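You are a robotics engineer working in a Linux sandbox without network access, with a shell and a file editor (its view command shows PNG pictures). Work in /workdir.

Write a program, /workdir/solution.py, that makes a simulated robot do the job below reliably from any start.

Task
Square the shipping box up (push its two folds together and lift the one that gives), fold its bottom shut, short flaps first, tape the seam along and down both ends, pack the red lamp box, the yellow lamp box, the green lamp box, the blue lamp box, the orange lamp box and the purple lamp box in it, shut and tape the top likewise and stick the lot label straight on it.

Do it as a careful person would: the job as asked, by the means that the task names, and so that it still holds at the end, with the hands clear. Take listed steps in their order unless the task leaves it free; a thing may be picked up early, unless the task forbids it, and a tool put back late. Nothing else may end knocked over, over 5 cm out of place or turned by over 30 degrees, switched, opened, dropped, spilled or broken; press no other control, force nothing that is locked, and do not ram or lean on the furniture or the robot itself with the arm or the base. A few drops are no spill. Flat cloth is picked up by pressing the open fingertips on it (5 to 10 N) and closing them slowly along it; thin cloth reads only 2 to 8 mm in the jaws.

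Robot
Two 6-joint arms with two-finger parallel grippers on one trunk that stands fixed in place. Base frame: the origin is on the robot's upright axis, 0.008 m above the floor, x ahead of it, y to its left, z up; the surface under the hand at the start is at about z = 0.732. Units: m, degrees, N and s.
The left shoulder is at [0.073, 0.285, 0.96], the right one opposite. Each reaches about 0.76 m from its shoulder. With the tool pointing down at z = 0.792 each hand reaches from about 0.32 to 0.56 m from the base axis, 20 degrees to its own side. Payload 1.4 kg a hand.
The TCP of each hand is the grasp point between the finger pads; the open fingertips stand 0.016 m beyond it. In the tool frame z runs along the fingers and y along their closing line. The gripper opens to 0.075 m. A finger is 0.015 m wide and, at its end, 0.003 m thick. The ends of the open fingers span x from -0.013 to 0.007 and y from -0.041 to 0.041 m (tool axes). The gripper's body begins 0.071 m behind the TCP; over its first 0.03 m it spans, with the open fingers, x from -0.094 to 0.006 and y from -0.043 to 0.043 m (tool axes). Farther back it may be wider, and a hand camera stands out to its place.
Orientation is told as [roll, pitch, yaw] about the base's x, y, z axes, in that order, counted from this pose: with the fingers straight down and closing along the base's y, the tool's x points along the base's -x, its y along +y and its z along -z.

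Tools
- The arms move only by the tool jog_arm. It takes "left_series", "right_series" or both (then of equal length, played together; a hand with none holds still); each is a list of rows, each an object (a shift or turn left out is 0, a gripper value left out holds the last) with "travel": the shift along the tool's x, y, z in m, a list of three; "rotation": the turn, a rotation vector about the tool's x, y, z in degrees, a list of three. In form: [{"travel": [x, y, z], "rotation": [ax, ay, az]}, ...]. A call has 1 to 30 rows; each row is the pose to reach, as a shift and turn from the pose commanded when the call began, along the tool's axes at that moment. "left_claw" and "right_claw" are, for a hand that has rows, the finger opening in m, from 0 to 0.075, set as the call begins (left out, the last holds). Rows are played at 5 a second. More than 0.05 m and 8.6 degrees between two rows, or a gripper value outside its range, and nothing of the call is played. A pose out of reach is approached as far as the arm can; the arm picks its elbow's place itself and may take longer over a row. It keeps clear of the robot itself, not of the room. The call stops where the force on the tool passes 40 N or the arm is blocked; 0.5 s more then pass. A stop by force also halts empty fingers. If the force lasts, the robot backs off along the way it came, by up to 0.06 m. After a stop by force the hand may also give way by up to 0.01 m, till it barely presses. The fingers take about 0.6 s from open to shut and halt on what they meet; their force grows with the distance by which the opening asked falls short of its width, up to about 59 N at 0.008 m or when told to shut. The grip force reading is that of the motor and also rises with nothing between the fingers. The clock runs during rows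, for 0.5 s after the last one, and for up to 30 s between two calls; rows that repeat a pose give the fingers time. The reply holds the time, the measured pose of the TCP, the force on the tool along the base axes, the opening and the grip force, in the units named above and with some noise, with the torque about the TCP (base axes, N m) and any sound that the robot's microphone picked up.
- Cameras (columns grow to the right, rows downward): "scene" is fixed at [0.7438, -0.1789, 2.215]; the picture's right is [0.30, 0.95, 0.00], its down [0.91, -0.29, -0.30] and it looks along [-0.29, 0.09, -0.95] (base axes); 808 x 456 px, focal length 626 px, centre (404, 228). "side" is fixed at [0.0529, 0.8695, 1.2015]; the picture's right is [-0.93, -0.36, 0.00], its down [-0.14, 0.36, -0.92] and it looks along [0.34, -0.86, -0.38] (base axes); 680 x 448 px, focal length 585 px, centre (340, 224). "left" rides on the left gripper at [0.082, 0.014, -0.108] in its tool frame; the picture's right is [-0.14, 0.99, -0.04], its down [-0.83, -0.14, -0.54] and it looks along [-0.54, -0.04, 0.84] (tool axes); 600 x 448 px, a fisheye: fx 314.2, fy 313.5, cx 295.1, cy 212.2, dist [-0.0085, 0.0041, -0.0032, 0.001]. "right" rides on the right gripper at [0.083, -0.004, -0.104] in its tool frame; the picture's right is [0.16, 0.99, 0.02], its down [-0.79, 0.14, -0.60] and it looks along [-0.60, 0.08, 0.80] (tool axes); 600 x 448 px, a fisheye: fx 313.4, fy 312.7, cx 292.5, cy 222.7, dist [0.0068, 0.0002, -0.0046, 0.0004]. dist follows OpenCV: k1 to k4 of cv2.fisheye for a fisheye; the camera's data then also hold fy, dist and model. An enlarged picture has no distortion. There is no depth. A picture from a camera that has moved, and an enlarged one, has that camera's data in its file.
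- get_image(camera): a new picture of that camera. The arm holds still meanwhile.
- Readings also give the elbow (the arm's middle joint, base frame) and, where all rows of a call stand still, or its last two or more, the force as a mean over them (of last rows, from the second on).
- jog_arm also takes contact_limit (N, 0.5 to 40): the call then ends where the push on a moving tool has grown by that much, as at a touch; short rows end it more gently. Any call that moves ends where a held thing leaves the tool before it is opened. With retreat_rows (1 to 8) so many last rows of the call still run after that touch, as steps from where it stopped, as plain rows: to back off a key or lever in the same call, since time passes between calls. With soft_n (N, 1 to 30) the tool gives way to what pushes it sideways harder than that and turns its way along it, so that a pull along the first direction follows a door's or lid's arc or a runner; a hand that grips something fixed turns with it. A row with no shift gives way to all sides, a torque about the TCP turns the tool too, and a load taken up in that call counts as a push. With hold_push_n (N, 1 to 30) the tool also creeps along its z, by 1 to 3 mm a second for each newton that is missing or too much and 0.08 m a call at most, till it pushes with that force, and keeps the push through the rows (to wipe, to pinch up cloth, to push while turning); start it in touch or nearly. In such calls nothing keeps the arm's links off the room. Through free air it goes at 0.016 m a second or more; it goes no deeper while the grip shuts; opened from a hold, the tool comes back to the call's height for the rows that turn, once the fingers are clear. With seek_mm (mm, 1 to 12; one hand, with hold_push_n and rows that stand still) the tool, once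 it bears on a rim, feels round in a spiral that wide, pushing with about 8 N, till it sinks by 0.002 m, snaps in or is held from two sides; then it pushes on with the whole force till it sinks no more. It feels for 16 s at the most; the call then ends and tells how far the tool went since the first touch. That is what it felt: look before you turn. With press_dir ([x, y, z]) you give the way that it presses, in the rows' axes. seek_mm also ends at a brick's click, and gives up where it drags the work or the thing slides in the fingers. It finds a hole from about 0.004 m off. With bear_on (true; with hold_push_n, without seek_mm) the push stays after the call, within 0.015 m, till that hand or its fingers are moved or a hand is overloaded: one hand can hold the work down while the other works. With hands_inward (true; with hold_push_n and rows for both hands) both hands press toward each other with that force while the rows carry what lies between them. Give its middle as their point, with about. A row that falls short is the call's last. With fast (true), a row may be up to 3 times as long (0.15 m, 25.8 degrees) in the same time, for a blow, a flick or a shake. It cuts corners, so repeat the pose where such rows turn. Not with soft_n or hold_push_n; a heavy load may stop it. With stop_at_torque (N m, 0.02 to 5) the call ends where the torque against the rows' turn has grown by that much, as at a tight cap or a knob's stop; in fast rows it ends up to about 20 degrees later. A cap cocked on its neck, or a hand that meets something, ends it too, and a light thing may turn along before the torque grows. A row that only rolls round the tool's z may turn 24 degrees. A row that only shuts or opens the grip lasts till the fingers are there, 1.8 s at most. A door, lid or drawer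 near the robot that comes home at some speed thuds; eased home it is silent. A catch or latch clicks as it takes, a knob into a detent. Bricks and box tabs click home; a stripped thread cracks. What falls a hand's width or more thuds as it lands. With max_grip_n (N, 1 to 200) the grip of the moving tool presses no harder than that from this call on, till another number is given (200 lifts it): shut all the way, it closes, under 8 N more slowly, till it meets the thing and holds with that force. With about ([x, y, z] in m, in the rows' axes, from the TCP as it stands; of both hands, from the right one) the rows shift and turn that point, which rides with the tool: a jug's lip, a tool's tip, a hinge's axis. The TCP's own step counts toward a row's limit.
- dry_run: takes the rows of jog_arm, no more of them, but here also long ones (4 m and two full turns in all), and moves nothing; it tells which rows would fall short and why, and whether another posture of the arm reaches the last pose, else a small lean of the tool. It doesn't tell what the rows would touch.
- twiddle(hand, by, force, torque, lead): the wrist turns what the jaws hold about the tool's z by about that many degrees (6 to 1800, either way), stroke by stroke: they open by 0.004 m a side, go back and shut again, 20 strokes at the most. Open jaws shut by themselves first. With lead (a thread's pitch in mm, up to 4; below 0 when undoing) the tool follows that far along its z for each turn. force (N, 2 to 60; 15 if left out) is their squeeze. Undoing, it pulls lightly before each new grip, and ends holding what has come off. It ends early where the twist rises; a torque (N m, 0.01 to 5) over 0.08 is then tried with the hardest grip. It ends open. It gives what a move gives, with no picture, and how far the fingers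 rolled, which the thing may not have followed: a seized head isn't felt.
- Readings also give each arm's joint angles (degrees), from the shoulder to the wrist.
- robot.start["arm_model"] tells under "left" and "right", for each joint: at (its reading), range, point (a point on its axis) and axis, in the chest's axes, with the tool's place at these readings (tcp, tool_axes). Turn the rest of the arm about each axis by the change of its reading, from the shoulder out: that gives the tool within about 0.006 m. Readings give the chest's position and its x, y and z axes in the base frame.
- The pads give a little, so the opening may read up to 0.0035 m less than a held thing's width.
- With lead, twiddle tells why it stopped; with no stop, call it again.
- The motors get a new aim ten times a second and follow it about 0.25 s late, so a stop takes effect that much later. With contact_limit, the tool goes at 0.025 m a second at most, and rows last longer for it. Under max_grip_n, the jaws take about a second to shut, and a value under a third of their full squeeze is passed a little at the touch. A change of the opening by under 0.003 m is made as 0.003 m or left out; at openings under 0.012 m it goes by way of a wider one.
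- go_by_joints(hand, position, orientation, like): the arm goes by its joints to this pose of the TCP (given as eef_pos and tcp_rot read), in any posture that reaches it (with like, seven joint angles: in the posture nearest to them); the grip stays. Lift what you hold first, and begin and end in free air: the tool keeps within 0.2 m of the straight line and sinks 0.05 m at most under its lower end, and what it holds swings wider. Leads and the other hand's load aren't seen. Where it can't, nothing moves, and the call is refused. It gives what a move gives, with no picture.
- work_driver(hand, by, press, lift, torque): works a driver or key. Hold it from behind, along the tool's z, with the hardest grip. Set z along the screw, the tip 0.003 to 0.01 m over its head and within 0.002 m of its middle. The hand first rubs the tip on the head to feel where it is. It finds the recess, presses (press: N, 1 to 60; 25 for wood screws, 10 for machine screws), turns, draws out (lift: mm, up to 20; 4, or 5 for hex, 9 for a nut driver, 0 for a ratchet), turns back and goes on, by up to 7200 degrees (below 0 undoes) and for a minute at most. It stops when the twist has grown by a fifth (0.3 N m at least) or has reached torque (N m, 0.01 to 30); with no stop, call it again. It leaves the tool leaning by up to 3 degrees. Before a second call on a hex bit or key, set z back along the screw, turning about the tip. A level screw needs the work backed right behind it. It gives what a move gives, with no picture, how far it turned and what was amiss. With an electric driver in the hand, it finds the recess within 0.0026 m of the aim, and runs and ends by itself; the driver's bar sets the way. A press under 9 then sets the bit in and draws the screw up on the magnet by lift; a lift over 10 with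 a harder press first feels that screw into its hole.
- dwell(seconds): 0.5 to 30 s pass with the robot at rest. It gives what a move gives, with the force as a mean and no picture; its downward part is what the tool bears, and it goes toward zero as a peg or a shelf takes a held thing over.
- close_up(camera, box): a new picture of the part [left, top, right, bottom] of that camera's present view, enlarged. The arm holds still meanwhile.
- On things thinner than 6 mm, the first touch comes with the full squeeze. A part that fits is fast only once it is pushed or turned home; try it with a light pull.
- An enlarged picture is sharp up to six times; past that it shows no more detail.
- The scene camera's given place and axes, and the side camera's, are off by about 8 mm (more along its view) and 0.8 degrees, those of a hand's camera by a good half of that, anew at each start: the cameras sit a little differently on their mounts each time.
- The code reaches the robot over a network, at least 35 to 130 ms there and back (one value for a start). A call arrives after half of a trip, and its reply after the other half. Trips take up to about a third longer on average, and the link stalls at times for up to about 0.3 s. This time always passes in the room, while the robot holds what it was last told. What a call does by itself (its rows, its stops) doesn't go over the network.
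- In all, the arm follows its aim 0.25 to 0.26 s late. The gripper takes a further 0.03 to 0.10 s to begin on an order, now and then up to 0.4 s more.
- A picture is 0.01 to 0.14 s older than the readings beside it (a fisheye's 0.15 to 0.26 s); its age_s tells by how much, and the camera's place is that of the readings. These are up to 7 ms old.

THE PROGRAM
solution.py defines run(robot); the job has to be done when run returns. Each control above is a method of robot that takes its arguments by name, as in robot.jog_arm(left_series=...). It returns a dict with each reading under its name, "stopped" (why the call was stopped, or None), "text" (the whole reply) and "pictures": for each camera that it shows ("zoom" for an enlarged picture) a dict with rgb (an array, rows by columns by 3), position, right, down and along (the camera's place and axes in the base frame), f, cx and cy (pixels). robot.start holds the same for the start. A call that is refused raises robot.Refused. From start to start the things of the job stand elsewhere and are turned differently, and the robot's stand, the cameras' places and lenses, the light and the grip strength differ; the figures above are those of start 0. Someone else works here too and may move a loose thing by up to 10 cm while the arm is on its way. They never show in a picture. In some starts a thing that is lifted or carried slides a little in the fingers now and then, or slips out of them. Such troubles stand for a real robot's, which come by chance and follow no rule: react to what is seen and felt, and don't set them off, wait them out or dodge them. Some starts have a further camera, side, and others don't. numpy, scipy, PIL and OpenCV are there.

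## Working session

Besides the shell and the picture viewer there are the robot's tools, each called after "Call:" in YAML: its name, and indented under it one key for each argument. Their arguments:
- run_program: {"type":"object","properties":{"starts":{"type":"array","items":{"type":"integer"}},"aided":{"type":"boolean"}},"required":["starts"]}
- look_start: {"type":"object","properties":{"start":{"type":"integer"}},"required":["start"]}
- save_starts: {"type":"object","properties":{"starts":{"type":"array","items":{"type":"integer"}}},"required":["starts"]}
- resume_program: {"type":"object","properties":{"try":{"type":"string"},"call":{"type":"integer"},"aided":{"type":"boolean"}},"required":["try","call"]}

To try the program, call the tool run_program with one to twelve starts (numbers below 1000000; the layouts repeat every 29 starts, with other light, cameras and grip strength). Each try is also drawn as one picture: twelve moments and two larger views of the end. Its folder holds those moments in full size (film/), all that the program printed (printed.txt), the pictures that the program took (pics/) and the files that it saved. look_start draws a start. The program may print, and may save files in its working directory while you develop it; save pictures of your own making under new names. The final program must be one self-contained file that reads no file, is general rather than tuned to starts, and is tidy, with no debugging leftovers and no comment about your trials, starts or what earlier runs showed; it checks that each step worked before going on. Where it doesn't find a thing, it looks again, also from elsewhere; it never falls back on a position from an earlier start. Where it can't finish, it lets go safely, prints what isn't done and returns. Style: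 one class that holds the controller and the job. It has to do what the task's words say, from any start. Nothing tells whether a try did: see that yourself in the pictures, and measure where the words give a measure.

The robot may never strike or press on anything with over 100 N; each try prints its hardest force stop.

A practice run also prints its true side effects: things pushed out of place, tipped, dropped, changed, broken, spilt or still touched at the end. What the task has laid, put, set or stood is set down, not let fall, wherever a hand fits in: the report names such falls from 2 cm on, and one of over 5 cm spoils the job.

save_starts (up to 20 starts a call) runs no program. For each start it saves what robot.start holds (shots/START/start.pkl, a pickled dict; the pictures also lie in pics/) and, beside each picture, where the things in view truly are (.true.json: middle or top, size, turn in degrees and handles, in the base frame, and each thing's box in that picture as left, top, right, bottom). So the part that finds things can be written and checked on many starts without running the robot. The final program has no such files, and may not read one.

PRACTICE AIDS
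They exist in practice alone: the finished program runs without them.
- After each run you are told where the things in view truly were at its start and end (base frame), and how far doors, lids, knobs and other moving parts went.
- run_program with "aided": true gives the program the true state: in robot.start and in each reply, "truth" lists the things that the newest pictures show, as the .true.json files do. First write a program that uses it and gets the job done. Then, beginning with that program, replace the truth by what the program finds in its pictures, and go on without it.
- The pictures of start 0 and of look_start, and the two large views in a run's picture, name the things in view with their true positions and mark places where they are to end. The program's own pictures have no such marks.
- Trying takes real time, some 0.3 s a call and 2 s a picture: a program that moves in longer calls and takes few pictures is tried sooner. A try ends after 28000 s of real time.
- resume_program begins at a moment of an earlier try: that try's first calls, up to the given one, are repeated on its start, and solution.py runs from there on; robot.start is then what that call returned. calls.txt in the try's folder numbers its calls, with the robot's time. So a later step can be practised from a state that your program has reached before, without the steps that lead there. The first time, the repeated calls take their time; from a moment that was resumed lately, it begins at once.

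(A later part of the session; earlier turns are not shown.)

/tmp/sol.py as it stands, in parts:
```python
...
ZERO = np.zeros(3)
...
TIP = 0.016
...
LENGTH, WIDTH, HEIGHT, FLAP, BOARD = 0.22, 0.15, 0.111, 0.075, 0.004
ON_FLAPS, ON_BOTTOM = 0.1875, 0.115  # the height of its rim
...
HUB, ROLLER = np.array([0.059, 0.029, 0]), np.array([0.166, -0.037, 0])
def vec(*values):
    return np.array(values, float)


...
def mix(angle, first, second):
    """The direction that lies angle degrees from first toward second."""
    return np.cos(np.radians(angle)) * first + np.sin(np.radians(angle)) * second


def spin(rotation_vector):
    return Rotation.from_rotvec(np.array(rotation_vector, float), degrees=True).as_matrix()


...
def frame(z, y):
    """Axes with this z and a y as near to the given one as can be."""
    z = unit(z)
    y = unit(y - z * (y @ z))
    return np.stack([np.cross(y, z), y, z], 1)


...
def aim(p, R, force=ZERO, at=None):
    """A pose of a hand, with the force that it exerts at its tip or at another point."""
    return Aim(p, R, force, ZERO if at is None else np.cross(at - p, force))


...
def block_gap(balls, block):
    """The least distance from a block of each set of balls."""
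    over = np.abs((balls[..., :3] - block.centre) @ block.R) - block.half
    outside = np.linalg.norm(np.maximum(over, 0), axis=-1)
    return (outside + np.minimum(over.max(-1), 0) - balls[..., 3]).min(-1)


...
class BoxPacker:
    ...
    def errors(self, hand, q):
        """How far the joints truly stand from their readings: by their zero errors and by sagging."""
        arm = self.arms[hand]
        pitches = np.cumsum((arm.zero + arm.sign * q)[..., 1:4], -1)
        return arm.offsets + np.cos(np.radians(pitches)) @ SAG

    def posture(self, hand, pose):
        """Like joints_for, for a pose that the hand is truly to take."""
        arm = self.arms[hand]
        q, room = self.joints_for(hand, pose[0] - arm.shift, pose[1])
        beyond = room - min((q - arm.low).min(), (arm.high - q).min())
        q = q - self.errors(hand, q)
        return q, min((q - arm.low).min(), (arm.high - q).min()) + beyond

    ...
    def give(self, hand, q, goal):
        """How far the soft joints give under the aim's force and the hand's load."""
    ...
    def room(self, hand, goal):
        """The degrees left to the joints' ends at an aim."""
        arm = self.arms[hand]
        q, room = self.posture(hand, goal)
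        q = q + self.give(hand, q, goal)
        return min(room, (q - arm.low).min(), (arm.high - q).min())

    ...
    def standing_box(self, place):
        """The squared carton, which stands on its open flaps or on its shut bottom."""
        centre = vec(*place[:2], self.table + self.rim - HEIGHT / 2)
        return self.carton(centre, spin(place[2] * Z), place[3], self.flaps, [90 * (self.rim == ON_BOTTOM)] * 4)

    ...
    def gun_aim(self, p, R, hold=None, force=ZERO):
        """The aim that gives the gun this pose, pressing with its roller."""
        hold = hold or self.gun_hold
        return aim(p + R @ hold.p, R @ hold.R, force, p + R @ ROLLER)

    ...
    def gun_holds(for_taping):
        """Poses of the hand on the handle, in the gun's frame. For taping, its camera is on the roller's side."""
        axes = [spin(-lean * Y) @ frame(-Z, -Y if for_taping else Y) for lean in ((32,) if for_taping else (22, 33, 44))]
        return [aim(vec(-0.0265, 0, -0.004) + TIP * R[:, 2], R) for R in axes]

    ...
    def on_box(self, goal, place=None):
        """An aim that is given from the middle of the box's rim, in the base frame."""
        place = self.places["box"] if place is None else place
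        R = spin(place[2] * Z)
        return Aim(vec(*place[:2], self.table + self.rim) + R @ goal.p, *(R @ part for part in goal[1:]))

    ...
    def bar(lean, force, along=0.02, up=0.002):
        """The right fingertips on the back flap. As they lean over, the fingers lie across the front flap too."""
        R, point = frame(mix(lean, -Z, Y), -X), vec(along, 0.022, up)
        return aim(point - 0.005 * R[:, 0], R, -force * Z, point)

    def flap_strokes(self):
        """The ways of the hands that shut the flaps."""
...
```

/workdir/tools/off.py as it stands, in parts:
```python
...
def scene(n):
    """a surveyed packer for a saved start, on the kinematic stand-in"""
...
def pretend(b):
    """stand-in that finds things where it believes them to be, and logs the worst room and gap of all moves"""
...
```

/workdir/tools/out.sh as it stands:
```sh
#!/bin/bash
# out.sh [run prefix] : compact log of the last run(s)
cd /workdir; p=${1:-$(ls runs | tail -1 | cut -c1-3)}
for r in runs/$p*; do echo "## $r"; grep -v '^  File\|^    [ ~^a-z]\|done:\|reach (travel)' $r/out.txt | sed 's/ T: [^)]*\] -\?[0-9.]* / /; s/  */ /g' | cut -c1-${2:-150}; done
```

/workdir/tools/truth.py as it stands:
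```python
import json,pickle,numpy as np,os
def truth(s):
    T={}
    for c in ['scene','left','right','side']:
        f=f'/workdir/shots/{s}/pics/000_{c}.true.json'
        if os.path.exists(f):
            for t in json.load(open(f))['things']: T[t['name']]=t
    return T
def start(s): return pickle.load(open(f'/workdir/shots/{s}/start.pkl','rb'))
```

```bash
cd /workdir && cat tools/harness.py dev/d4.py tools/ed.py; cat src/30_vision.py
```

```text
# ======================================================================= dev harness
import pickle, base64, zlib, traceback, time
np.set_printoptions(precision=4, suppress=True, linewidth=190)
_out = open('out.txt', 'w')
def P(*a): print(*a, file=_out, flush=True)
def _pack(o):
    if isinstance(o, Aim): return ('__Aim', tuple(o))
    if isinstance(o, Block): return ('__Block', tuple(o))
    if isinstance(o, SimpleNamespace): return ('__NS', _pack(vars(o)))
    if isinstance(o, dict): return {k: _pack(v) for k, v in o.items()}
    if isinstance(o, (list, tuple)): return type(o)(_pack(v) for v in o)
    return o
def _unpack(o):
    if isinstance(o, tuple) and len(o) == 2 and isinstance(o[0], str) and o[0].startswith('__'):
        return Aim(*o[1]) if o[0] == '__Aim' else Block(*o[1]) if o[0] == '__Block' else SimpleNamespace(**_unpack(o[1]))
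    if isinstance(o, dict): return {k: _unpack(v) for k, v in o.items()}
    if isinstance(o, (list, tuple)): return type(o)(_unpack(v) for v in o)
    return o
class Halt(BaseException): pass
class Dev(BoxPacker):
    def __init__(s, robot, state=None):
        s.views = []; s.states = {}; s.truth = {t['name']: t for t in robot.start.get('truth', [])}; s.fresh = {}; s.n = 0
        if state: s.__dict__.update(_unpack(state)); s.robot = robot
        else: BoxPacker.__init__(s, robot)
        for l in s.lenses.values():
            if 'shape' in l: l['rgb'] = np.zeros(l['shape'], np.uint8)
    def state(s):
        d = {k: v for k, v in vars(s).items() if k not in ('robot', 'views', 'states') and not callable(v)}
        d['reply'] = {k: v for k, v in s.reply.items() if k not in ('pictures', 'truth')}
        d['lenses'] = {c: dict({k: v for k, v in l.items() if k != 'rgb'}, shape=l['rgb'].shape) for c, l in s.lenses.items()}
        return zlib.compress(pickle.dumps(_pack(d)))
    def mark(s, tag=''):
        s.states[s.n] = s.state()
        if tag: P(f'== [{s.n}] t={s.reply.get("clock")} {tag}'); s.states[tag] = s.n
    def call(s, tool, **k):
        s.n += 1
        try: r = BoxPacker.call(s, tool, **k)
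        except s.robot.Refused as e: P(f'[{s.n}] REFUSED', tool, str(e)[:150]); raise
        if 'truth' in r: s.fresh = {t['name']: t for t in r['truth']}; s.truth.update(s.fresh)
        for l in r['text'].split('\n'):
            if any(w in l for w in ('stopped', 'out of reach', 'leant')) or ('heard' in l and l.strip('heard: rip,')): P(f'[{s.n}] !!', l[:170])
        return r
    def look(s, *a, **k):
        v = BoxPacker.look(s, *a, **k); v.n = s.n
        s.views.append(_pack(SimpleNamespace(**{k: x for k, x in vars(v).items() if k != 'rgb'}, truth=s.fresh))); s.mark()
        return v
    def command(s, hand, goal):
        q = BoxPacker.command(s, hand, goal); r = s.room(hand, goal)
        if r < getattr(s, 'worst', (0,))[0]: s.worst = (round(r, 1), hand, s.posture(hand, goal)[0].round())
        return q
    def move(s, *a, **k):
        s.worst = (0,); BoxPacker.move(s, *a, **k); s.mark()
        if s.worst[0] < -2: P(f'[{s.n}] reach', *s.worst)
    def travel(s, *a, **k):
        s.worst = (0,); BoxPacker.travel(s, *a, **k); s.mark()
        if s.worst[0] < -2: P(f'[{s.n}] reach (travel)', *s.worst)
    def short(s, tag=''):
        t = s.fresh; b = t.get('shipping box', {})
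        P(f'  [{s.n}] {tag} T:', b.get('centre'), b.get('yaw'), b.get('tilt'), 'in', t.get('shipping box inside', {}).get('top'), 'th', [v['now'] for k, v in t.items() if 'wall' in k][:2],
          ' '.join(k[13] + k.split()[3][0] + '=' + str(int(v['now'])) for k, v in sorted(t.items()) if 'flap' in k))
    def peek(s, tag='', at=None, size=0.16, camera='side'):
        at = vec(0.44, 0.03, 0.85) if at is None else at
        s.look(camera if camera in s.lenses else 'scene', corners(Block(at, np.eye(3), np.full(3, size)))); s.short(tag)
    def dump(s): pickle.dump(dict(views=s.views, states=s.states), open('log.pkl', 'wb'))
def run(robot):
    s = Dev(robot, STATE and pickle.loads(zlib.decompress(base64.b64decode(STATE))))
    try: main(s)
    except BaseException: P('ABORT', traceback.format_exc()[-900:])
    s.mark('end'); s.dump()
def main(s):
    if s.rim is None: s.rim=ON_FLAPS; s.flaps=0,0,0,0
    s.done=getattr(s,'done',0)
    for i,(what,step) in list(enumerate(s.steps()))[s.done:UNTIL]:
        t=time.process_time(); step(); s.done=i+1; s.mark(f's{i+1}'); P('   done:',what,'cpu',round(time.process_time()-t))
def sub(f,a,b,n=1):
    f='/workdir/'+f if '/' in f else __import__('glob').glob(f'/workdir/src/{f}*')[0]; s=open(f).read()
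    assert s.count(a)>=1 and (n==0 or s.count(a)==n),(f,a,s.count(a)); open(f,'w').write(s.replace(a,b))
def method(f,name,new):
    import re
    f=__import__('glob').glob(f'/workdir/src/{f}*')[0]; s=open(f).read()
    m=re.search(r'(    @staticmethod\n)?    def %s\(.*?\n\n(?=    def |    @|    # ---|\Z)'%name,s,re.S); assert m,name
    open(f,'w').write(s[:m.start()]+(new.strip('\n')+'\n\n' if new else '')+s[m.end():])
    # ------------------------------------------------------------------ seeing

    def mount_of(self, camera, picture):
        """A camera's given place and axes: in the base frame, or in that of the hand that it rides on."""
        p = np.array(picture["position"], float)
        R = Rotation.from_matrix(np.stack([picture[key] for key in ("right", "down", "along")], 1)).as_matrix()
        if camera in HANDS:
            tip, axes = self.read_pose(camera)
            return axes.T @ (p - tip), axes.T @ R
        return p, R

    def camera_pose(self, camera, q=None):
        """A camera's true place and axes; that of a hand's camera when the joints read q."""
        (p, R), error = self.mounts[camera], self.camera_errors[camera]
        p, R = p + R @ error[:3], R @ spin(error[3:])
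        if camera in HANDS:
            hand = self.pose_at(camera, q)
            return hand.p + hand.R @ p, hand.R @ R
        return p, R

    def view_of(self, camera, picture):
        return SimpleNamespace(
            camera=camera, rgb=np.ascontiguousarray(picture["rgb"]), q=self.joints(camera) if camera in HANDS else None,
            focal=vec(picture["f"], picture.get("fy", picture["f"])), centre=vec(picture["cx"], picture["cy"]),
            fisheye=picture["dist"] if picture.get("model") == "fisheye" else None,
            postures=[(hand, self.joints(hand), self.opening(hand)) for hand in HANDS])

    def project(self, view, points):
        p, R = self.camera_pose(view.camera, view.q)
        seen = (points - p) @ R
        flat, depth = seen[..., :2], seen[..., 2:]
        if view.fisheye is None:
            return view.centre + view.focal * flat / np.maximum(depth, 0.01)
        radius = np.linalg.norm(flat, axis=-1, keepdims=True) + 1e-12
        angle = np.arctan2(radius, depth)
        return view.centre + view.focal * flat / radius * angle * np.polyval([*view.fisheye[::-1], 1], angle ** 2)

    def look(self, camera, points=None):
        """A new picture; with points, one that is enlarged round them."""
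        if camera in HANDS:
            self.call("dwell", seconds=0.5)
        if points is None:
            return self.view_of(camera, self.call("get_image", camera=camera)["pictures"][camera])
        whole = self.view_of(camera, self.lenses[camera])
        size = vec(*whole.rgb.shape[1::-1])
        pixels = self.project(whole, np.asarray(points))
        half = size / 2 * np.clip((np.ptp(pixels, axis=0) / size).max(), 1 / 5, 0.9)
        middle = np.clip((pixels.min(0) + pixels.max(0)) / 2, half, size - half)
        box = [int(edge) for edge in (*(middle - half), *(middle + half))]
        return self.view_of(camera, self.call("close_up", camera=camera, box=box)["pictures"]["zoom"])

    @staticmethod
    def sample(image, pixels):
        maps = np.float32(pixels).reshape(-1, pixels.shape[-2], 2)
        values = cv2.remap(image, maps, None, cv2.INTER_LINEAR)
        return values.reshape(pixels.shape[:-1] + image.shape[2:])

    @staticmethod
    def smooth(view):
        return cv2.GaussianBlur(np.float32(view.rgb), (0, 0), 1.0)

    @staticmethod
    def tint(rgb):
        """A colour without its brightness."""
        return (rgb + 1) / (rgb + 1).sum(-1, keepdims=True)

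    def likeness(self, view, colour, tolerance, darkest=0.3):
        """A picture that is 1 where the view has this colour in any light and -1 where it hasn't."""
        rgb = self.smooth(view)
        off = np.linalg.norm(self.tint(rgb) - self.tint(colour), axis=-1) / tolerance
        bright = rgb.sum(-1) / colour.sum() / darkest
        return np.float32(np.clip(3 * np.minimum(1 - off, bright - 1), -1, 1))

    def hues(self, view):
        """A view's hue, saturation and value, and the table's hue in it."""
        hue, saturation, value = np.moveaxis(cv2.cvtColor(self.smooth(view) / 255, cv2.COLOR_RGB2HSV), -1, 0)
        table = np.median(np.r_[185, hue[(hue > 150) & (hue < 214) & (saturation > 0.55) & (value > 0.2)]])
        return hue, saturation, value, table

    def hue_likeness(self, view, name, palest=0.33):
        """Like likeness, for one of the strong colours. Where another of them shows, it is 0."""
        hue, saturation, value, table = self.hues(view)
        strong = np.min([(saturation - palest) / 0.05, (value - 0.13) / 0.03, np.abs(hue - table) / 2 - 3.5], 0)
        fits = {other: np.clip(np.minimum(strong, 4 - np.abs(wrap(hue - middle)) / 3), -1, 1)
                for other, middle in HUES.items()}
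        return np.float32(np.maximum(fits.pop(name), np.minimum(np.max(list(fits.values()), 0), 0)))

    def shaded_card(self, view):
        """Like likeness, for card that may stand in the shade and take on the table's colour."""
        return self.likeness(view, self.card[view.camera] * (0.98, 1, 0.95), 0.045, 0.06)

    def unhidden(self, view):
        """A picture that is 0 where an arm may be in the way and 1 elsewhere."""
        mask = np.ones(view.rgb.shape[:2], np.float32)
        eye, axes = self.camera_pose(view.camera, view.q)
        balls = np.vstack([self.balls(hand, q, claw, loaded=False) for hand, q, claw in view.postures])
        balls = balls[(balls[:, :3] - eye) @ axes[:, 2] > 0.07]
        radii = (balls[:, 3] + 0.006) * view.focal[0] / np.linalg.norm(balls[:, :3] - eye, axis=1)
        for pixel, radius in zip(np.clip(self.project(view, balls[:, :3]), -9999, 9999), radii):
            cv2.circle(mask, (int(pixel[0]), int(pixel[1])), int(radius), 0, -1)
        return mask

    def outline(self, view, solids, spacing=5):
        """The silhouette of convex solids: its mask, and points on its edge with their outward normals.

        The points are given as weights on the solids' corners, so that they move with these.
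        """
        eye = self.camera_pose(view.camera, view.q)[0]
        points = np.vstack(solids)
        mask = np.zeros(view.rgb.shape[:2], np.uint8)
        pick, first, weights, normals = np.eye(len(points)), 0, [], []
        for solid in solids:
            seen = (solid - eye) @ frame(solid.mean(0) - eye, vec(0.6, 0.8, 0.1))
            ring = first + cv2.convexHull(np.float32(seen[:, :2] / seen[:, 2:]), returnPoints=False)[:, 0]
            first += len(solid)
            pixels, rim = self.project(view, points[ring]), []
            lengths = np.linalg.norm(np.roll(pixels, -1, 0) - pixels, axis=1)
            for a, b, length in zip(ring, np.roll(ring, -1), lengths):
                line = np.linspace(pick[a], pick[b], min(int(length / spacing), 40) + 2)
                rim.append(self.project(view, line @ points))
                weights.append(line[1:-1])
                normals.append(unit(rim[-1][2:] - rim[-1][:-2])[:, ::-1] * (1, -1))
            cv2.fillPoly(mask, [np.int32(np.clip(np.vstack(rim), -9999, 9999) * 16)], 1, shift=4)
        weights, normals = np.vstack(weights), np.vstack(normals)
        pixels = self.project(view, weights @ points)
        beyond = self.sample(mask, pixels[:, None] + normals[:, None] * vec(2, 4, 7)[:, None])
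        keep = ~beyond.any(1) & ((pixels > 6) & (pixels < vec(*mask.shape[::-1]) - 7)).all(1)
        return mask, weights[keep], normals[keep]

    def edges(self, view, likeness, solids, reach):
        """Where the picture shows the edge of a silhouette, sought up to reach pixels to both sides."""
        _, weights, normals = self.outline(view, solids)
        found = SimpleNamespace(view=view, weights=weights, normals=normals, pixels=normals, sought=0)
        if not len(weights):
            return found
        pixels = self.project(view, weights @ np.vstack(solids))
        width = 4 + reach // 4
        offsets = np.arange(-reach - width, reach + width + 1)
        lines = pixels[:, None] + normals[:, None] * offsets[:, None]
        visible = self.sample(self.unhidden(view), lines) > 0.99
        sums = np.cumsum(self.sample(likeness, lines) * visible, 1)
        steps = (2 * sums[:, width:-width] - sums[:, :-2 * width] - sums[:, 2 * width:]) / width
        best = np.argmax(steps - 0.3 * np.abs(offsets[width:-width]) / reach, 1)
        rows = np.arange(len(best))
        slopes = np.linalg.norm(np.gradient(self.sample(self.smooth(view), lines), axis=1), axis=2)
        near = best[:, None] + width + np.arange(-3, 5)
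        slopes = slopes[rows[:, None], near] ** 3 + 1e-9
        pixels = pixels + normals * ((slopes * offsets[near]).sum(1) / slopes.sum(1))[:, None]
        good = steps[rows, best] > 1.15
        found.weights, found.normals, found.pixels = weights[good], normals[good], pixels[good]
        found.sought = visible[:, reach:-reach].all(1).sum()
        return found

    def misfit(self, edges, solids):
        """How many pixels the solids' silhouette lies off the edges found."""
        return ((self.project(edges.view, edges.weights @ np.vstack(solids)) - edges.pixels) * edges.normals).sum(1)

    def fit(self, views, likenesses, shape, guess, spreads, reaches=(16, 8, 4)):
        """The numbers at which shape(numbers) best fits the views, and the share of its edge that is met."""
        guess, spreads = np.array(guess, float), np.array(spreads, float)
        steps = np.zeros(len(guess))
        for reach in reaches:
            solids = shape(guess + steps * spreads)
            found = [self.edges(view, likeness, solids, reach) for view, likeness in zip(views, likenesses)]

            def misses(trial):
                moved = shape(guess + trial * spreads)
                off = np.concatenate([self.misfit(edges, moved) for edges in found]) * 4 / reach
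                return np.r_[0.6 * np.sign(off) * np.sqrt(np.log1p(off ** 2)), trial]
            steps = least_squares(misses, steps, max_nfev=15, ftol=1e-4).x
        solids = shape(guess + steps * spreads)
        met = sum((np.abs(self.misfit(edges, solids)) < 2.5).sum() for edges in found)
        return guess + steps * spreads, met / max(20, sum(edges.sought for edges in found))

    def search(self, view, likeness, shape, guess, reach, yaws, depth=0):
        """The place within reach of the guess and the yaw at which shape(x, y, yaw, ...) best covers its colour.

        Sides that reach depth below the shape may have any colour.
        """
        likeness = likeness * self.unhidden(view)
        eye = self.camera_pose(view.camera, view.q)[0]
        best, best_score = guess, -np.inf
        for yaw in yaws:
            solids = shape(vec(*guess[:2], yaw, *guess[3:]))
            points = np.vstack(solids)
            middle, extent = (points.min(0) + points.max(0)) / 2, np.ptp(points, axis=0)
            cell = max(0.0015, extent.max() / 70)
            span, extra = int((0.75 * np.linalg.norm(extent) + depth / 2) / cell), int(reach / cell) + 1
            ticks = np.arange(-span - extra, span + extra + 1) * cell
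            grid = middle + ticks[:, None, None] * X + ticks[None, :, None] * Y
            inside, body = np.zeros((2, 2 * span + 1, 2 * span + 1), np.float32)
            for solid in solids:
                for mask, points in ((inside, solid), (body, np.vstack([solid, solid - depth * Z]))):
                    cast = eye + (points - eye) * ((middle[2] - eye[2]) / (points[:, 2:] - eye[2]))
                    cv2.fillConvexPoly(mask, cv2.convexHull(np.int32(np.round((cast - middle)[:, 1::-1] / cell + span))), 1)
            template = inside + body - cv2.dilate(body, np.ones((7, 7)))
            scores = cv2.matchTemplate(self.sample(likeness, self.project(view, grid)), template, cv2.TM_CCORR)
            score = scores.max() / np.abs(template).sum()
            if score > best_score:
                shift = (np.array(np.unravel_index(scores.argmax(), scores.shape)) - extra) * cell
                best, best_score = vec(*(guess[:2] + shift), yaw, *guess[3:]), score
        return best, best_score

    @staticmethod
    def patch(centre, half_x, half_y, cell=0.005):
        """A level grid of points round a centre."""
        xs, ys = np.arange(-half_x, half_x + 1e-9, cell), np.arange(-half_y, half_y + 1e-9, cell)
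        return centre + xs[:, None, None] * X + ys[None, :, None] * Y
```

```bash
cd /workdir && cat > /tmp/c22.py <<'E'
from off import *
b=pretend(scene(3)); S=vars(b.flap_strokes()); b.gun_hold=b.gun_holds(True)[0]
def roller(u,z,lean,F=ZERO,yaw=0):
    R=spin(yaw*Z)@frame(-Y,mix(lean,X,Z)); return b.gun_aim(vec(u,0,z)-R@ROLLER,R,force=F)
def yawed(w,a): return [g._replace(R=spin(a*Z)@g.R) for g in w]
T=lambda y,l=14:[roller(.15,-.05,l,yaw=y),roller(.126,-.05,l,-8*X,y),roller(.126,0,l,-8*X,y),roller(.11,.022,12,yaw=y),roller(.083,.015,10,-11*Z,y)]
K={'rightL':('left',S['right'][1:]),'left':('right',S['left'][1:]),'l+10':('right',yawed(S['left'][1:],10)),'l+20':('right',yawed(S['left'][1:],20)),
 'h20':('right',[b.bar(20,11)]),'h30':('right',[b.bar(30,11)]),'front':('left',S['front'][1:]),'t0':('left',T(0)),'t0-8':('left',T(-8)),'t0l22':('left',T(0,22)),
 't2':('left',[roller(-.126,-.01,52,8*X),roller(-.126,-.055,52,8*X)])}
def worst(h,w,pl):
    r=[b.room(h,b.on_box(g,pl)) for g in w]; i=int(np.argmin(r)); g=b.on_box(w[i],pl); q=b.posture(h,g)[0]; q=q+b.give(h,q,g); a=b.arms[h]
    return '%4d/%d'%(r[i],1+np.argmin(np.minimum(q-a.low,a.high-q)))
print(' '*20,*[k[:6].rjust(6) for k in K])
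for b.rim in (ON_FLAPS,ON_BOTTOM):
  for x in (.42,.47):
    for y in (.02,.07,.12):
      for yaw in (-65,-75,-85): print('%.2f'%b.rim,x,'%5.2f'%y,yaw,'',*[worst(h,w,vec(x,y,yaw)) for h,w in K.values()])
E
./py /tmp/c22.py
```

```text
                     rightL   left   l+10   l+20    h20    h30  front     t0   t0-8  t0l22     t2
0.19 0.42  0.02 -65    19/4    5/6   16/6   20/4   19/4   37/4   24/5  -40/3  -28/3  -40/3   14/3
0.19 0.42  0.02 -75    22/4   -4/6    6/6   17/6   18/4   35/4   22/4  -25/3  -16/3  -25/3   18/3
0.19 0.42  0.02 -85    24/4  -13/6   -2/6    8/6   17/4   32/4   -1/4  -12/3   15/3  -12/3   27/3
0.19 0.42  0.07 -65    26/4    1/6   12/6  -13/3  -13/3   30/4   22/5  -22/3  -12/3  -22/3   15/3
0.19 0.42  0.07 -75    28/4   -7/6    3/6  -12/3  -12/3   28/4   10/4    5/3   22/3    5/3   21/3
0.19 0.42  0.07 -85    30/4  -16/6   -5/6  -12/3  -12/3   24/4  -12/4   25/4   32/4   26/4   31/3
0.19 0.42  0.12 -65    31/4   -3/3  -19/3  -30/3  -30/3    4/3   18/4    6/4   19/4   11/3   18/3
0.19 0.42  0.12 -75    33/4  -14/3  -20/3  -29/3  -29/3    0/3   -3/4   21/4   30/4   23/4   26/3
0.19 0.42  0.12 -85    34/4  -25/6  -22/3  -29/3  -29/3  -12/3  -21/4   31/4   36/4   31/4   23/5
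0.19 0.47  0.02 -65   -14/3    9/6   15/3  -16/3  -16/3   30/4   23/5  -49/3  -38/3  -49/3   18/3
0.19 0.47  0.02 -75    -4/3    0/6   10/6  -15/3  -15/3   29/4   16/4  -34/3  -26/3  -34/3   24/3
0.19 0.47  0.02 -85     6/3   -9/6    1/6  -14/3  -14/3   26/4  -16/4  -21/3  -14/3  -21/3   35/3
0.19 0.47  0.07 -65    17/4    4/3  -18/3  -30/3  -30/3    5/3   22/5  -32/3  -22/3  -32/3   18/3
0.19 0.47  0.07 -75    20/4   -6/3  -19/3  -29/3  -29/3    4/3    2/4  -18/3   -2/3  -18/3   27/3
0.19 0.47  0.07 -85    23/4  -15/6  -20/3  -28/3  -29/3    0/3  -27/4   12/3   22/3   12/3   36/5
0.19 0.47  0.12 -65    24/4  -25/3  -34/3  -45/3  -46/3  -24/3   14/4  -17/3    6/3  -17/3   21/3
0.19 0.47  0.12 -75    27/4  -28/3  -35/3  -45/3  -45/3  -25/3  -11/4   16/3   26/3   16/3   31/3
0.19 0.47  0.12 -85    28/4  -35/6  -37/3  -44/3  -44/3  -27/3  -37/4   31/4   36/4   31/4   28/5
0.12 0.42  0.02 -65    32/6    5/6   16/6   27/6   35/4   51/4   24/5  -18/3   11/3  -18/3   -1/3
0.12 0.42  0.02 -75    37/4   -4/6    6/6   17/6   35/4   50/4   22/5   18/3   31/3   18/3    4/3
0.12 0.42  0.02 -85    39/4  -13/6   -2/6    8/6   33/4   47/4   12/4   35/5   42/5   37/3   16/3
0.12 0.42  0.07 -65    35/6    1/6   12/6   23/3   22/3   45/4   22/5   14/4   29/4   21/4    0/3
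0.12 0.42  0.07 -75    40/3   -7/6    3/6   13/6   23/3   43/4   22/5   31/4   38/5   35/4    7/3
0.12 0.42  0.07 -85    41/3  -16/6   -5/6    4/6   24/4   40/4    1/4   37/5   45/5   43/5   20/3
0.12 0.42  0.12 -65    34/3   -1/6    9/6  -17/3  -17/3   27/3   22/5   26/4   36/5   31/4    2/3
0.12 0.42  0.12 -75    34/3  -10/6    0/6  -16/3  -17/3   26/3   10/4   34/5   41/5   39/5   13/3
0.12 0.42  0.12 -85    36/3  -19/6   -8/6  -16/3  -16/3   22/3   -7/4   40/5   49/5   47/5   23/5
0.12 0.47  0.02 -65    19/3    9/6   20/6   18/3   17/3   44/4   23/5  -28/3  -17/3  -28/3    3/3
0.12 0.47  0.02 -75    23/3    0/6   10/6   20/3   19/3   44/4   22/5  -13/3   16/3  -13/3   13/3
0.12 0.47  0.02 -85    27/3   -9/6    1/6   11/6   20/3   42/4   -1/4   24/3   33/3   24/3   26/3
0.12 0.47  0.07 -65    33/4    5/6   14/3  -17/3  -18/3   28/3   22/5    0/3   22/3    0/3    4/3
0.12 0.47  0.07 -75    36/4   -3/6    6/6  -16/3  -17/3   27/3   15/4   28/3   37/3   28/3   15/3
0.12 0.47  0.07 -85    38/4  -12/6   -2/6  -15/3  -16/3   25/3  -11/4   40/5   48/3   43/3   29/3
0.12 0.47  0.12 -65    39/4  -12/3  -21/3  -33/3  -34/3  -12/3   22/5   27/4   38/4   31/3    8/3
0.12 0.47  0.12 -75    41/4  -15/3  -22/3  -32/3  -33/3  -13/3    2/4   37/5   45/5   42/4   20/3
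0.12 0.47  0.12 -85    43/4  -23/6  -24/3  -32/3  -33/3  -15/3  -21/4   44/5   52/5   49/4   28/5
```

```bash
cd /workdir && cat exp/e46.py exp/e47.py; ./py -c "
import truth as T
t=T.truth(0)
for k in t: print(k,t[k])
" | cut -c1-330 | grep -v 'flap\|wall' | head -14
```

```text
def run(robot):
    b=Bot(robot); T=0.733
    def look(): b.zoom('side',V(0.44,0.05,0.87),0.45); short(b); b.save(); P(tp(b,'left'),tp(b,'right'),b.r['left_ft_force'],b.r['right_ft_force'],b.r.get('heard'))
    def hold(x,y,yaw,z,F,out=0,dl=75,k=45):
        u=cs(yaw,X,Y); a=np.cross(Z,u); c=V(x,y,T+z); d=cs(dl,a,-Z); o={}
        for h,sg in(('left',1),('right',-1)):
            zz=cs(k,sg*u,d); R=frame(zz,-u)@rv(Z*25*-sg)
            p=c-sg*(0.117+out)*u; o[h]=ptip(b,h,p,R,sg*F*u)
        return o
    def play(W,**k): b.move(left=[w['left'] for w in W],right=[w['right'] for w in W],**k)
    x,y,w=0.473-0.03,0.06,-86
    play([hold(x,y,w,0.19,0,0.03),hold(x,y,w,0.093,0,0.03)],claw={'left':0,'right':0})
    play([hold(x,y,w,0.093,0),hold(x,y,w,0.093,12)],step=0.012); look()
    play([hold(x+0.015,y,w,0.12,12)],step=0.006); look()
    play([hold(x+0.03,y,w,0.14,12)],step=0.006); look()
    play([hold(x+0.03,y,w,0.165,12)],step=0.006); look()
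    play([hold(0.38,y,w,0.165,12)],step=0.01); look()
    play([hold(0.42,y,w,0.135,12)],step=0.006); look()
    play([hold(0.455,y,w,0.115,12),hold(0.465,y,w,0.093,12)],step=0.006); look()
def run(robot):
    b=Bot(robot); T=0.733; fake=robot.__class__.__name__=='Fake'
    B=Box(b,T+0.115); B.set((0.42,0.02),-52); fl=dict(l=0,r=0,f=0,b=0)
    global EXTRA; EXTRA=lambda pose:([],plates(B,fl)[1:])
    def hold(x,y,yaw,z,F,out=0,dl=75,k=50):
        u=cs(yaw,X,Y); c=V(x,y,T+z)+0.03*np.cross(Z,u); w=cs((yaw-90)/2,X,Y); d=cs(dl,np.cross(Z,w),-Z); o={}
        for h,sg in(('left',1),('right',-1)):
            R=frame(cs(k,sg*w,d),-w)@rv(Z*25*-sg)
            p=c-sg*(0.117+out)*u; o[h]=ptip(b,h,p,R,sg*F*u)
        return o
    def play(W,**k): b.move(left=[w['left'] for w in W],right=[w['right'] for w in W],**k)
    play([hold(0.42,0.02,-52,0.09,10),hold(0.42,0.02,-52,0.085,5),hold(0.42,0.02,-52,0.085,0,0.015),hold(0.42,0.02,-52,0.22,0,0.04)],step=0.012,turn=5)
    b.move(left=jway(b,'left',V(0.25,0.45,1.05),rpy(0,-10,30)),claw={'left':0}); b.move(right=jway(b,'right',V(0.25,-0.35,1.0),rpy(0,0,0)),claw={'right':0.075})
    def look():
        b.zoom('scene',V(0.42,-0.2,0.8),0.5); t=b.truth['shipping box inside']
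        if not fake: B.set(t['top'],(t['yaw']+145)%180-145)
        P(b.n,B.c,B.yaw,[(k[:3],B.loc(V(*v['centre'])).round(3).tolist(),round(v['yaw']-B.yaw)%90,v['tilt']) for k,v in b.truth.items() if 'lamp' in k and v['centre'][1]>-0.15]); b.save()
    look(); L={k.split()[0]:v for k,v in b.truth.items() if 'lamp' in k}
    L0=dict(red=(.316,-.224,42),yellow=(.383,-.257,-160),green=(.384,-.418,-133),blue=(.371,-.509,38),orange=(.493,-.281,177),purple=(.378,-.332,-2))
    a=b.arm['right']
    for (k,(x,y,w)),(su,row) in zip(L0.items(),[(-1,1),(0,1),(1,1),(-1,0),(0,0),(1,0)]):
        sg=-1 if su<0 else 1; az=np.degrees(np.arctan2(y+.3,x-.06)); w=(w-(az+sg*60)+45)%90-45+az+sg*60
        p=V(x,y,T+0.088-0.006); R=rpy(0,0,w)
        b.move(right=jway(b,'right',p+0.07*Z,R),claw={'right':0.068}); b.move(right=(p,R),step=0.015); b.grip('right',0,max_grip_n=12); P(k,b.r['right_gripper_width'],b.r['right_grasp_force'])
        def at(u,aa,z,lean): Q=rv(B.u*lean); return B(u,aa,-0.115+0.008+z)+Q@(0.082*Z),Q@rpy(0,0,B.yaw+90+sg*90)
        u=su*0.068; a0=0.025 if row else -0.018
        b.move(right=(p+0.12*Z,R)); b.move(right=jway(b,'right',*at(0.17,-0.05,0.21,12))+[at(u,a0+0.01,0.21,20)])
        b.move(right=[at(u,a0+0.005,0.15,13),at(u,a0,0.10,8 if row else 4)]+([at(u,0.035,0.03,8),at(u,0.046,0.004,8)] if row else [at(u,a0,0.03,0),at(u,a0,0.001,0)]),step=0.015); b.show('set',['right'])
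        if su==0: b.pic('right')
        b.grip('right',0.056); P(b.r.get('heard'))
        b.move(right=[at(u,0.043 if row else a0,0.035,8*row),at(u,a0,0.10,8),at(u,a0,0.14,13),at(0.17,-0.05,0.14,5)]); 
        if su>=0: look()
    b.move(right=jway(b,'right',V(0.25,-0.35,1.0),rpy(0,0,0))); look()
shipping box {'name': 'shipping box', 'centre': [0.376, 0.024, 0.733], 'size': [0.22, 0.111, 0.004], 'yaw': -95.0, 'tilt': 0, 'foot_top_z': [0.731, 0.735], 'box': [281, 262, 382, 307]}
red lamp box {'name': 'red lamp box', 'centre': [0.451, -0.425, 0.774], 'size': [0.044, 0.044, 0.085], 'yaw': 109.0, 'tilt': 0, 'foot_top_z': [0.731, 0.816], 'box': [371, 151, 391, 190]}
shipping box inside {'name': 'shipping box inside', 'top': [0.327, 0.028, 0.81], 'size': [0.208, 0.138], 'yaw': -95.0}
yellow lamp box {'name': 'yellow lamp box', 'centre': [0.371, -0.567, 0.774], 'size': [0.044, 0.044, 0.085], 'yaw': -118.0, 'tilt': 0, 'foot_top_z': [0.731, 0.816], 'box': [414, 140, 440, 178]}
green lamp box {'name': 'green lamp box', 'centre': [0.291, -0.366, 0.774], 'size': [0.044, 0.044, 0.085], 'yaw': -100.0, 'tilt': 0, 'foot_top_z': [0.731, 0.817], 'box': [426, 164, 455, 209]}
blue lamp box {'name': 'blue lamp box', 'centre': [0.374, -0.293, 0.774], 'size': [0.044, 0.044, 0.085], 'yaw': -75.0, 'tilt': 0, 'foot_top_z': [0.731, 0.816], 'box': [384, 169, 407, 214]}
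orange lamp box {'name': 'orange lamp box', 'centre': [0.566, -0.272, 0.774], 'size': [0.044, 0.044, 0.085], 'yaw': 73.0, 'tilt': 0, 'foot_top_z': [0.731, 0.816], 'box': [297, 162, 325, 206]}
purple lamp box {'name': 'purple lamp box', 'centre': [0.455, -0.336, 0.774], 'size': [0.044, 0.044, 0.085], 'yaw': -155.0, 'tilt': 0, 'foot_top_z': [0.731, 0.816], 'box': [356, 160, 378, 202]}
lot label {'name': 'lot label', 'centre': [0.386, 0.468, 0.806], 'size': [0.06, 0.09, 0.0], 'yaw': -91.0, 'tilt': 0, 'foot_top_z': [0.806, 0.807], 'box': [126, 359, 232, 415]}
```

```bash
cd /workdir && cat > /tmp/c23.py <<'E'
from off import *
b=pretend(scene(3)); S=vars(b.flap_strokes())
def hold(lean): R=spin(-lean*Y)@frame(-Z,-Y); return aim(vec(-0.0265,0,-0.004)+TIP*R[:,2],R)
def roller(u,z,lean,F=ZERO,yaw=0,roll=0,h=32):
    R=spin(yaw*Z)@spin(roll*X)@frame(-Y,mix(lean,X,Z)); return b.gun_aim(vec(u,0,z)-R@ROLLER,R,hold(h),force=F)
def lw(yaw,lean):
    def wing(tilt,point,part,force):
        R=spin(yaw*Z)@spin(lean*X)@frame(mix(tilt,-Z,-X),Y); return aim(point-R@part,R,force)
    return [wing(25,vec(-.112,0,.076),(-.026,0,-.022),-7*Z),wing(41,vec(-.055,0,-.008),(-.008,0,0),-8*Z)]
T=lambda **k:[roller(.14,-.05,14,**k),roller(.126,-.05,14,-8*X,**k),roller(.126,0,14,-8*X,**k),roller(.11,.022,12,**k),roller(.083,.015,10,-11*Z,**k)]
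T2=lambda **k:[roller(-.126,-.01,52,8*X,**k),roller(-.126,-.055,52,8*X,**k),roller(-.09,.015,28,-8*Z,**k)]
K={'l0/30':('right',lw(0,30)),'l7/27':('right',lw(7,27)),'l7/35':('right',lw(7,35)),'l14/32':('right',lw(14,32)),'h31':('right',[b.bar(31,11)]),'front':('left',S['front'][1:]),
 't0':('left',T()),'h20':('left',T(h=20)),'h10':('left',T(h=10)),'r5':('left',T(roll=5)),'h20r5':('left',T(h=20,roll=5)),'t2':('left',T2()),'t2h20':('left',T2(h=20)),'t2h10':('left',T2(h=10)),'t2h44':('left',T2(h=44))}
def worst(h,w,pl):
    r=[b.room(h,b.on_box(g,pl)) for g in w]; i=int(np.argmin(r)); g=b.on_box(w[i],pl); q=b.posture(h,g)[0]; q=q+b.give(h,q,g); a=b.arms[h]
    return '%4d/%d'%(r[i],1+np.argmin(np.minimum(q-a.low,a.high-q)))
print(' '*20,*[k[:6].rjust(6) for k in K])
for b.rim in (ON_FLAPS,ON_BOTTOM):
  for x in (.42,.47):
    for y in (-.02,.02,.06):
      for yaw in (-70,-80): print('%.2f'%b.rim,x,'%5.2f'%y,yaw,'',*[worst(h,w,vec(x,y,yaw)) for h,w in K.values()])
E
./py /tmp/c23.py
```

```text
                      l0/30  l7/27  l7/35 l14/32    h31  front     t0    h20    h10     r5  h20r5     t2  t2h20  t2h10  t2h44
0.19 0.42 -0.02 -70     4/6   11/6   12/6   19/6   41/4   24/5  -47/3  -36/3  -22/3  -41/3  -29/3   16/3   10/3    6/3   22/3
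0.19 0.42 -0.02 -80    -4/6    2/6    3/6   10/6   39/4   22/4  -32/3  -17/3   10/5  -23/3   10/3   21/3   13/3    7/3   31/3
0.19 0.42  0.02 -70     1/6    8/6    9/6   16/6   37/4   23/5  -32/3  -20/3    5/5  -26/3  -12/3   16/3    9/3    4/3   24/3
0.19 0.42  0.02 -80    -6/6    0/6    1/6    7/6   35/4   12/4  -18/3   19/3   12/5    4/3   15/5   22/3   13/3    7/3   33/3
0.19 0.42  0.06 -70     0/6    5/6    6/6   13/6   32/4   22/4  -19/3   15/3    7/5   -4/3   11/5   17/3    9/3    3/3   26/3
0.19 0.42  0.06 -80    -9/6   -3/6   -1/6    4/6   30/4    1/4   13/3   22/5   14/5   26/4   17/5   25/3   14/3    7/3   29/5
0.19 0.47 -0.02 -70     8/6   15/6   16/6   23/6   36/4   23/5  -55/3  -42/3  -27/3  -48/3  -33/3   20/3   14/3   10/3   28/3
0.19 0.47 -0.02 -80     0/6    6/6    7/6   13/6   35/4   10/4  -41/3  -24/3    5/3  -30/3  -13/3   28/3   20/3   15/3   36/4
0.19 0.47  0.02 -70     5/6   12/6   13/6   19/6   31/4   22/5  -41/3  -27/3   -5/3  -33/3  -17/3   20/3   13/3    8/3   29/3
0.19 0.47  0.02 -80    -3/6    2/6    4/6   10/6   30/4    0/4  -27/3    1/3   16/5  -16/3   19/5   30/3   20/3   14/3   36/4
0.19 0.47  0.06 -70     2/6    9/6   10/6   16/6   17/3   19/4  -28/3  -12/3   11/5  -19/3   14/5   22/3   13/3    7/3   31/3
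0.19 0.47  0.06 -80    -5/6    0/6    2/6    7/6   15/3   -9/4  -15/3   26/5   19/5   16/3   21/5   32/3   22/3   15/3   33/5
0.12 0.42 -0.02 -70     4/6   11/6   12/6   19/6   56/4   24/5  -26/3  -16/3    4/5  -20/3    2/3    0/3   -4/3   -7/3    7/3
0.12 0.42 -0.02 -80    -4/6    2/6    3/6   10/6   54/4   22/5   -1/3   19/5   10/5   19/3   13/5    8/3    0/3   -3/3   18/3
0.12 0.42  0.02 -70     1/6    8/6    9/6   16/6   52/4   23/5   -1/3   16/5    5/5   16/3   10/5    0/3   -6/3  -11/3    9/3
0.12 0.42  0.02 -80    -6/6    0/6    1/6    7/6   50/4   22/5   28/4   20/5   12/5   26/5   15/5    9/3    1/3   -4/3   20/3
0.12 0.42  0.06 -70     0/6    5/6    6/6   13/6   48/4   22/5   21/4   17/5    7/5   23/5   11/5    2/3   -6/3  -12/3   12/3
0.12 0.42  0.06 -80    -9/6   -3/6   -1/6    4/6   45/4   14/4   34/5   22/5   14/5   28/5   17/5   12/3    2/3   -3/3   24/3
0.12 0.47 -0.02 -70     8/6   15/6   16/6   23/6   51/4   23/5  -35/3  -23/3    1/3  -28/3  -14/3    7/3    2/3    0/3   15/3
0.12 0.47 -0.02 -80     0/6    6/6    7/6   13/6   50/4   22/4  -20/3   14/3   14/5    1/3   17/5   18/3   10/3    6/3   27/3
0.12 0.47  0.02 -70     5/6   12/6   13/6   19/6   46/4   22/5  -20/3    9/3    8/5  -12/3   12/5    7/3    0/3   -2/3   16/3
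0.12 0.47  0.02 -80    -3/6    2/6    4/6   10/6   45/4   14/4   12/3   24/5   16/5   29/3   19/5   19/3   10/3    6/3   29/3
0.12 0.47  0.06 -70     2/6    9/6   10/6   16/6   34/3   22/5   11/3   19/5   11/5   26/5   14/5    9/3    1/3   -3/3   19/3
0.12 0.47  0.06 -80    -5/6    0/6    2/6    7/6   33/3    4/4   33/3   26/5   19/5   31/5   21/5   21/3   12/3    6/3   33/5
```

```bash
cd /workdir && cat > /tmp/c24.py <<'E'
from off import *
b=pretend(scene(3)); pl=vec(.44,.03,-72,90); b.places['box']=pl
def gaps(h,g,fl,claw=0):
    b.flaps=fl; B=b.standing_box(pl); q=b.posture(h,b.on_box(g))[0]; a=b.arms[h]
    balls=b.balls(h,q+b.errors(h,q)-a.offsets,claw)
    return [round(1000*block_gap(balls,B[i])) for i in (1,4,7,10)]
for yaw,lean,da in ((0,22,-.003),(10,30,-.003),(10,30,-.008),(10,33,-.003),(10,27,-.008),(10,27,-.014)):
    def wing(tilt,point,part):
        R=spin(yaw*Z)@spin(lean*X)@frame(mix(tilt,-Z,-X),Y); return aim(point-R@part,R)
    print(yaw,lean,da,'fold',[gaps('right',wing(25,vec(-.112,0,-BOARD)+FLAP*mix(an,Z,X),(-.026,0,-.022)),(0,57,0,an))[0] for an in (30,61)],
      'both',gaps('right',wing(27,vec(-.055,da,0),(-.008,0,0)),(0,57,0,85)),gaps('right',wing(41,vec(-.055,da,-.008),(-.008,0,0)),(0,90,47,90)))
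for lean in (20,24,28,31): print(lean,[gaps('right',b.bar(lean,0),(an,90,90,90),.02)[0] for an in (0,15,30,45,60,75,90)])
E
./py /tmp/c24.py; sh tools/out.sh 083 | head -30
```

```text
0 22 -0.003 fold [20, 11] both [-2, -11, 56, -3] [0, -8, 0, -4]
10 30 -0.003 fold [22, 2] both [-3, -13, 45, -4] [6, -12, -7, -4]
10 30 -0.008 fold [22, 2] both [-8, -13, 50, -4] [1, -12, -2, -4]
10 33 -0.003 fold [19, -2] both [-6, -11, 48, -4] [2, -10, -4, -4]
10 27 -0.008 fold [26, 6] both [-5, -10, 47, -4] [4, -12, -5, -4]
10 27 -0.014 fold [26, 6] both [-11, -10, 53, -4] [-2, -12, 1, -4]
20 [7, 24, 35, 25, 19, 18, 23]
24 [7, 27, 29, 20, 16, 17, 22]
28 [11, 25, 23, 16, 13, 15, 21]
31 [10, 24, 19, 13, 10, 14, 20]
## runs/083_start5
 [115] carried 64 in [0.375, 0.036, 0.962] th [89.7, 90.3] bb=-2 fb=0 lb=0 rb=0
 [117] set 65 in [0.374, 0.043, 0.946] th [92.9, 87.1] bb=-1 fb=0 lb=0 rb=0
[ 0.45 0.06 -72. 90. ]
 box [ 0.446 0.062 -72.4239 86.5652] 0.78
== [122] t=239.2 s4
 box [ 0.4456 0.0618 -72.3915 86.6821] 0.77
[125] reach -36.7 right [ 47. 67. 14. 100. 123. 24.]
 miss right [6. 0. 1.]
 [126] the right flap doesn't fold 90 in [0.444, 0.066, 0.931] th [87.5, 92.5] bb=-1 fb=0 ft=2 rb=109 rt=0
[127] reach -19.8 right [ 40. 62. 14. 92. 102. 18.]
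 box [ 0.4474 0.0649 -71.4486 87.2107] 0.77
[130] reach -12.4 right [ 49. 57. 14. 77. 77. 120.]
 miss right [-9. -6. 5.]
 [131] the left flap doesn't fold 90 in [0.453, 0.044, 0.931] th [87.6, 92.4] bb=-1 fb=-1 lb=87 lt=0 rb=76
 box [ 0.4557 0.0428 -68.3176 87.6839] 0.95
 miss left [-3. 12. 19.]
 [135] the back flap doesn't fold 90 in [0.443, 0.032, 0.931] th [91.9, 88.1] bb=21 fb=-1 lb=87 lt=0 rb=77
ABORT Traceback (most recent call last):
RuntimeError: the back flap doesn't fold

== [135] t=270.2 end
```

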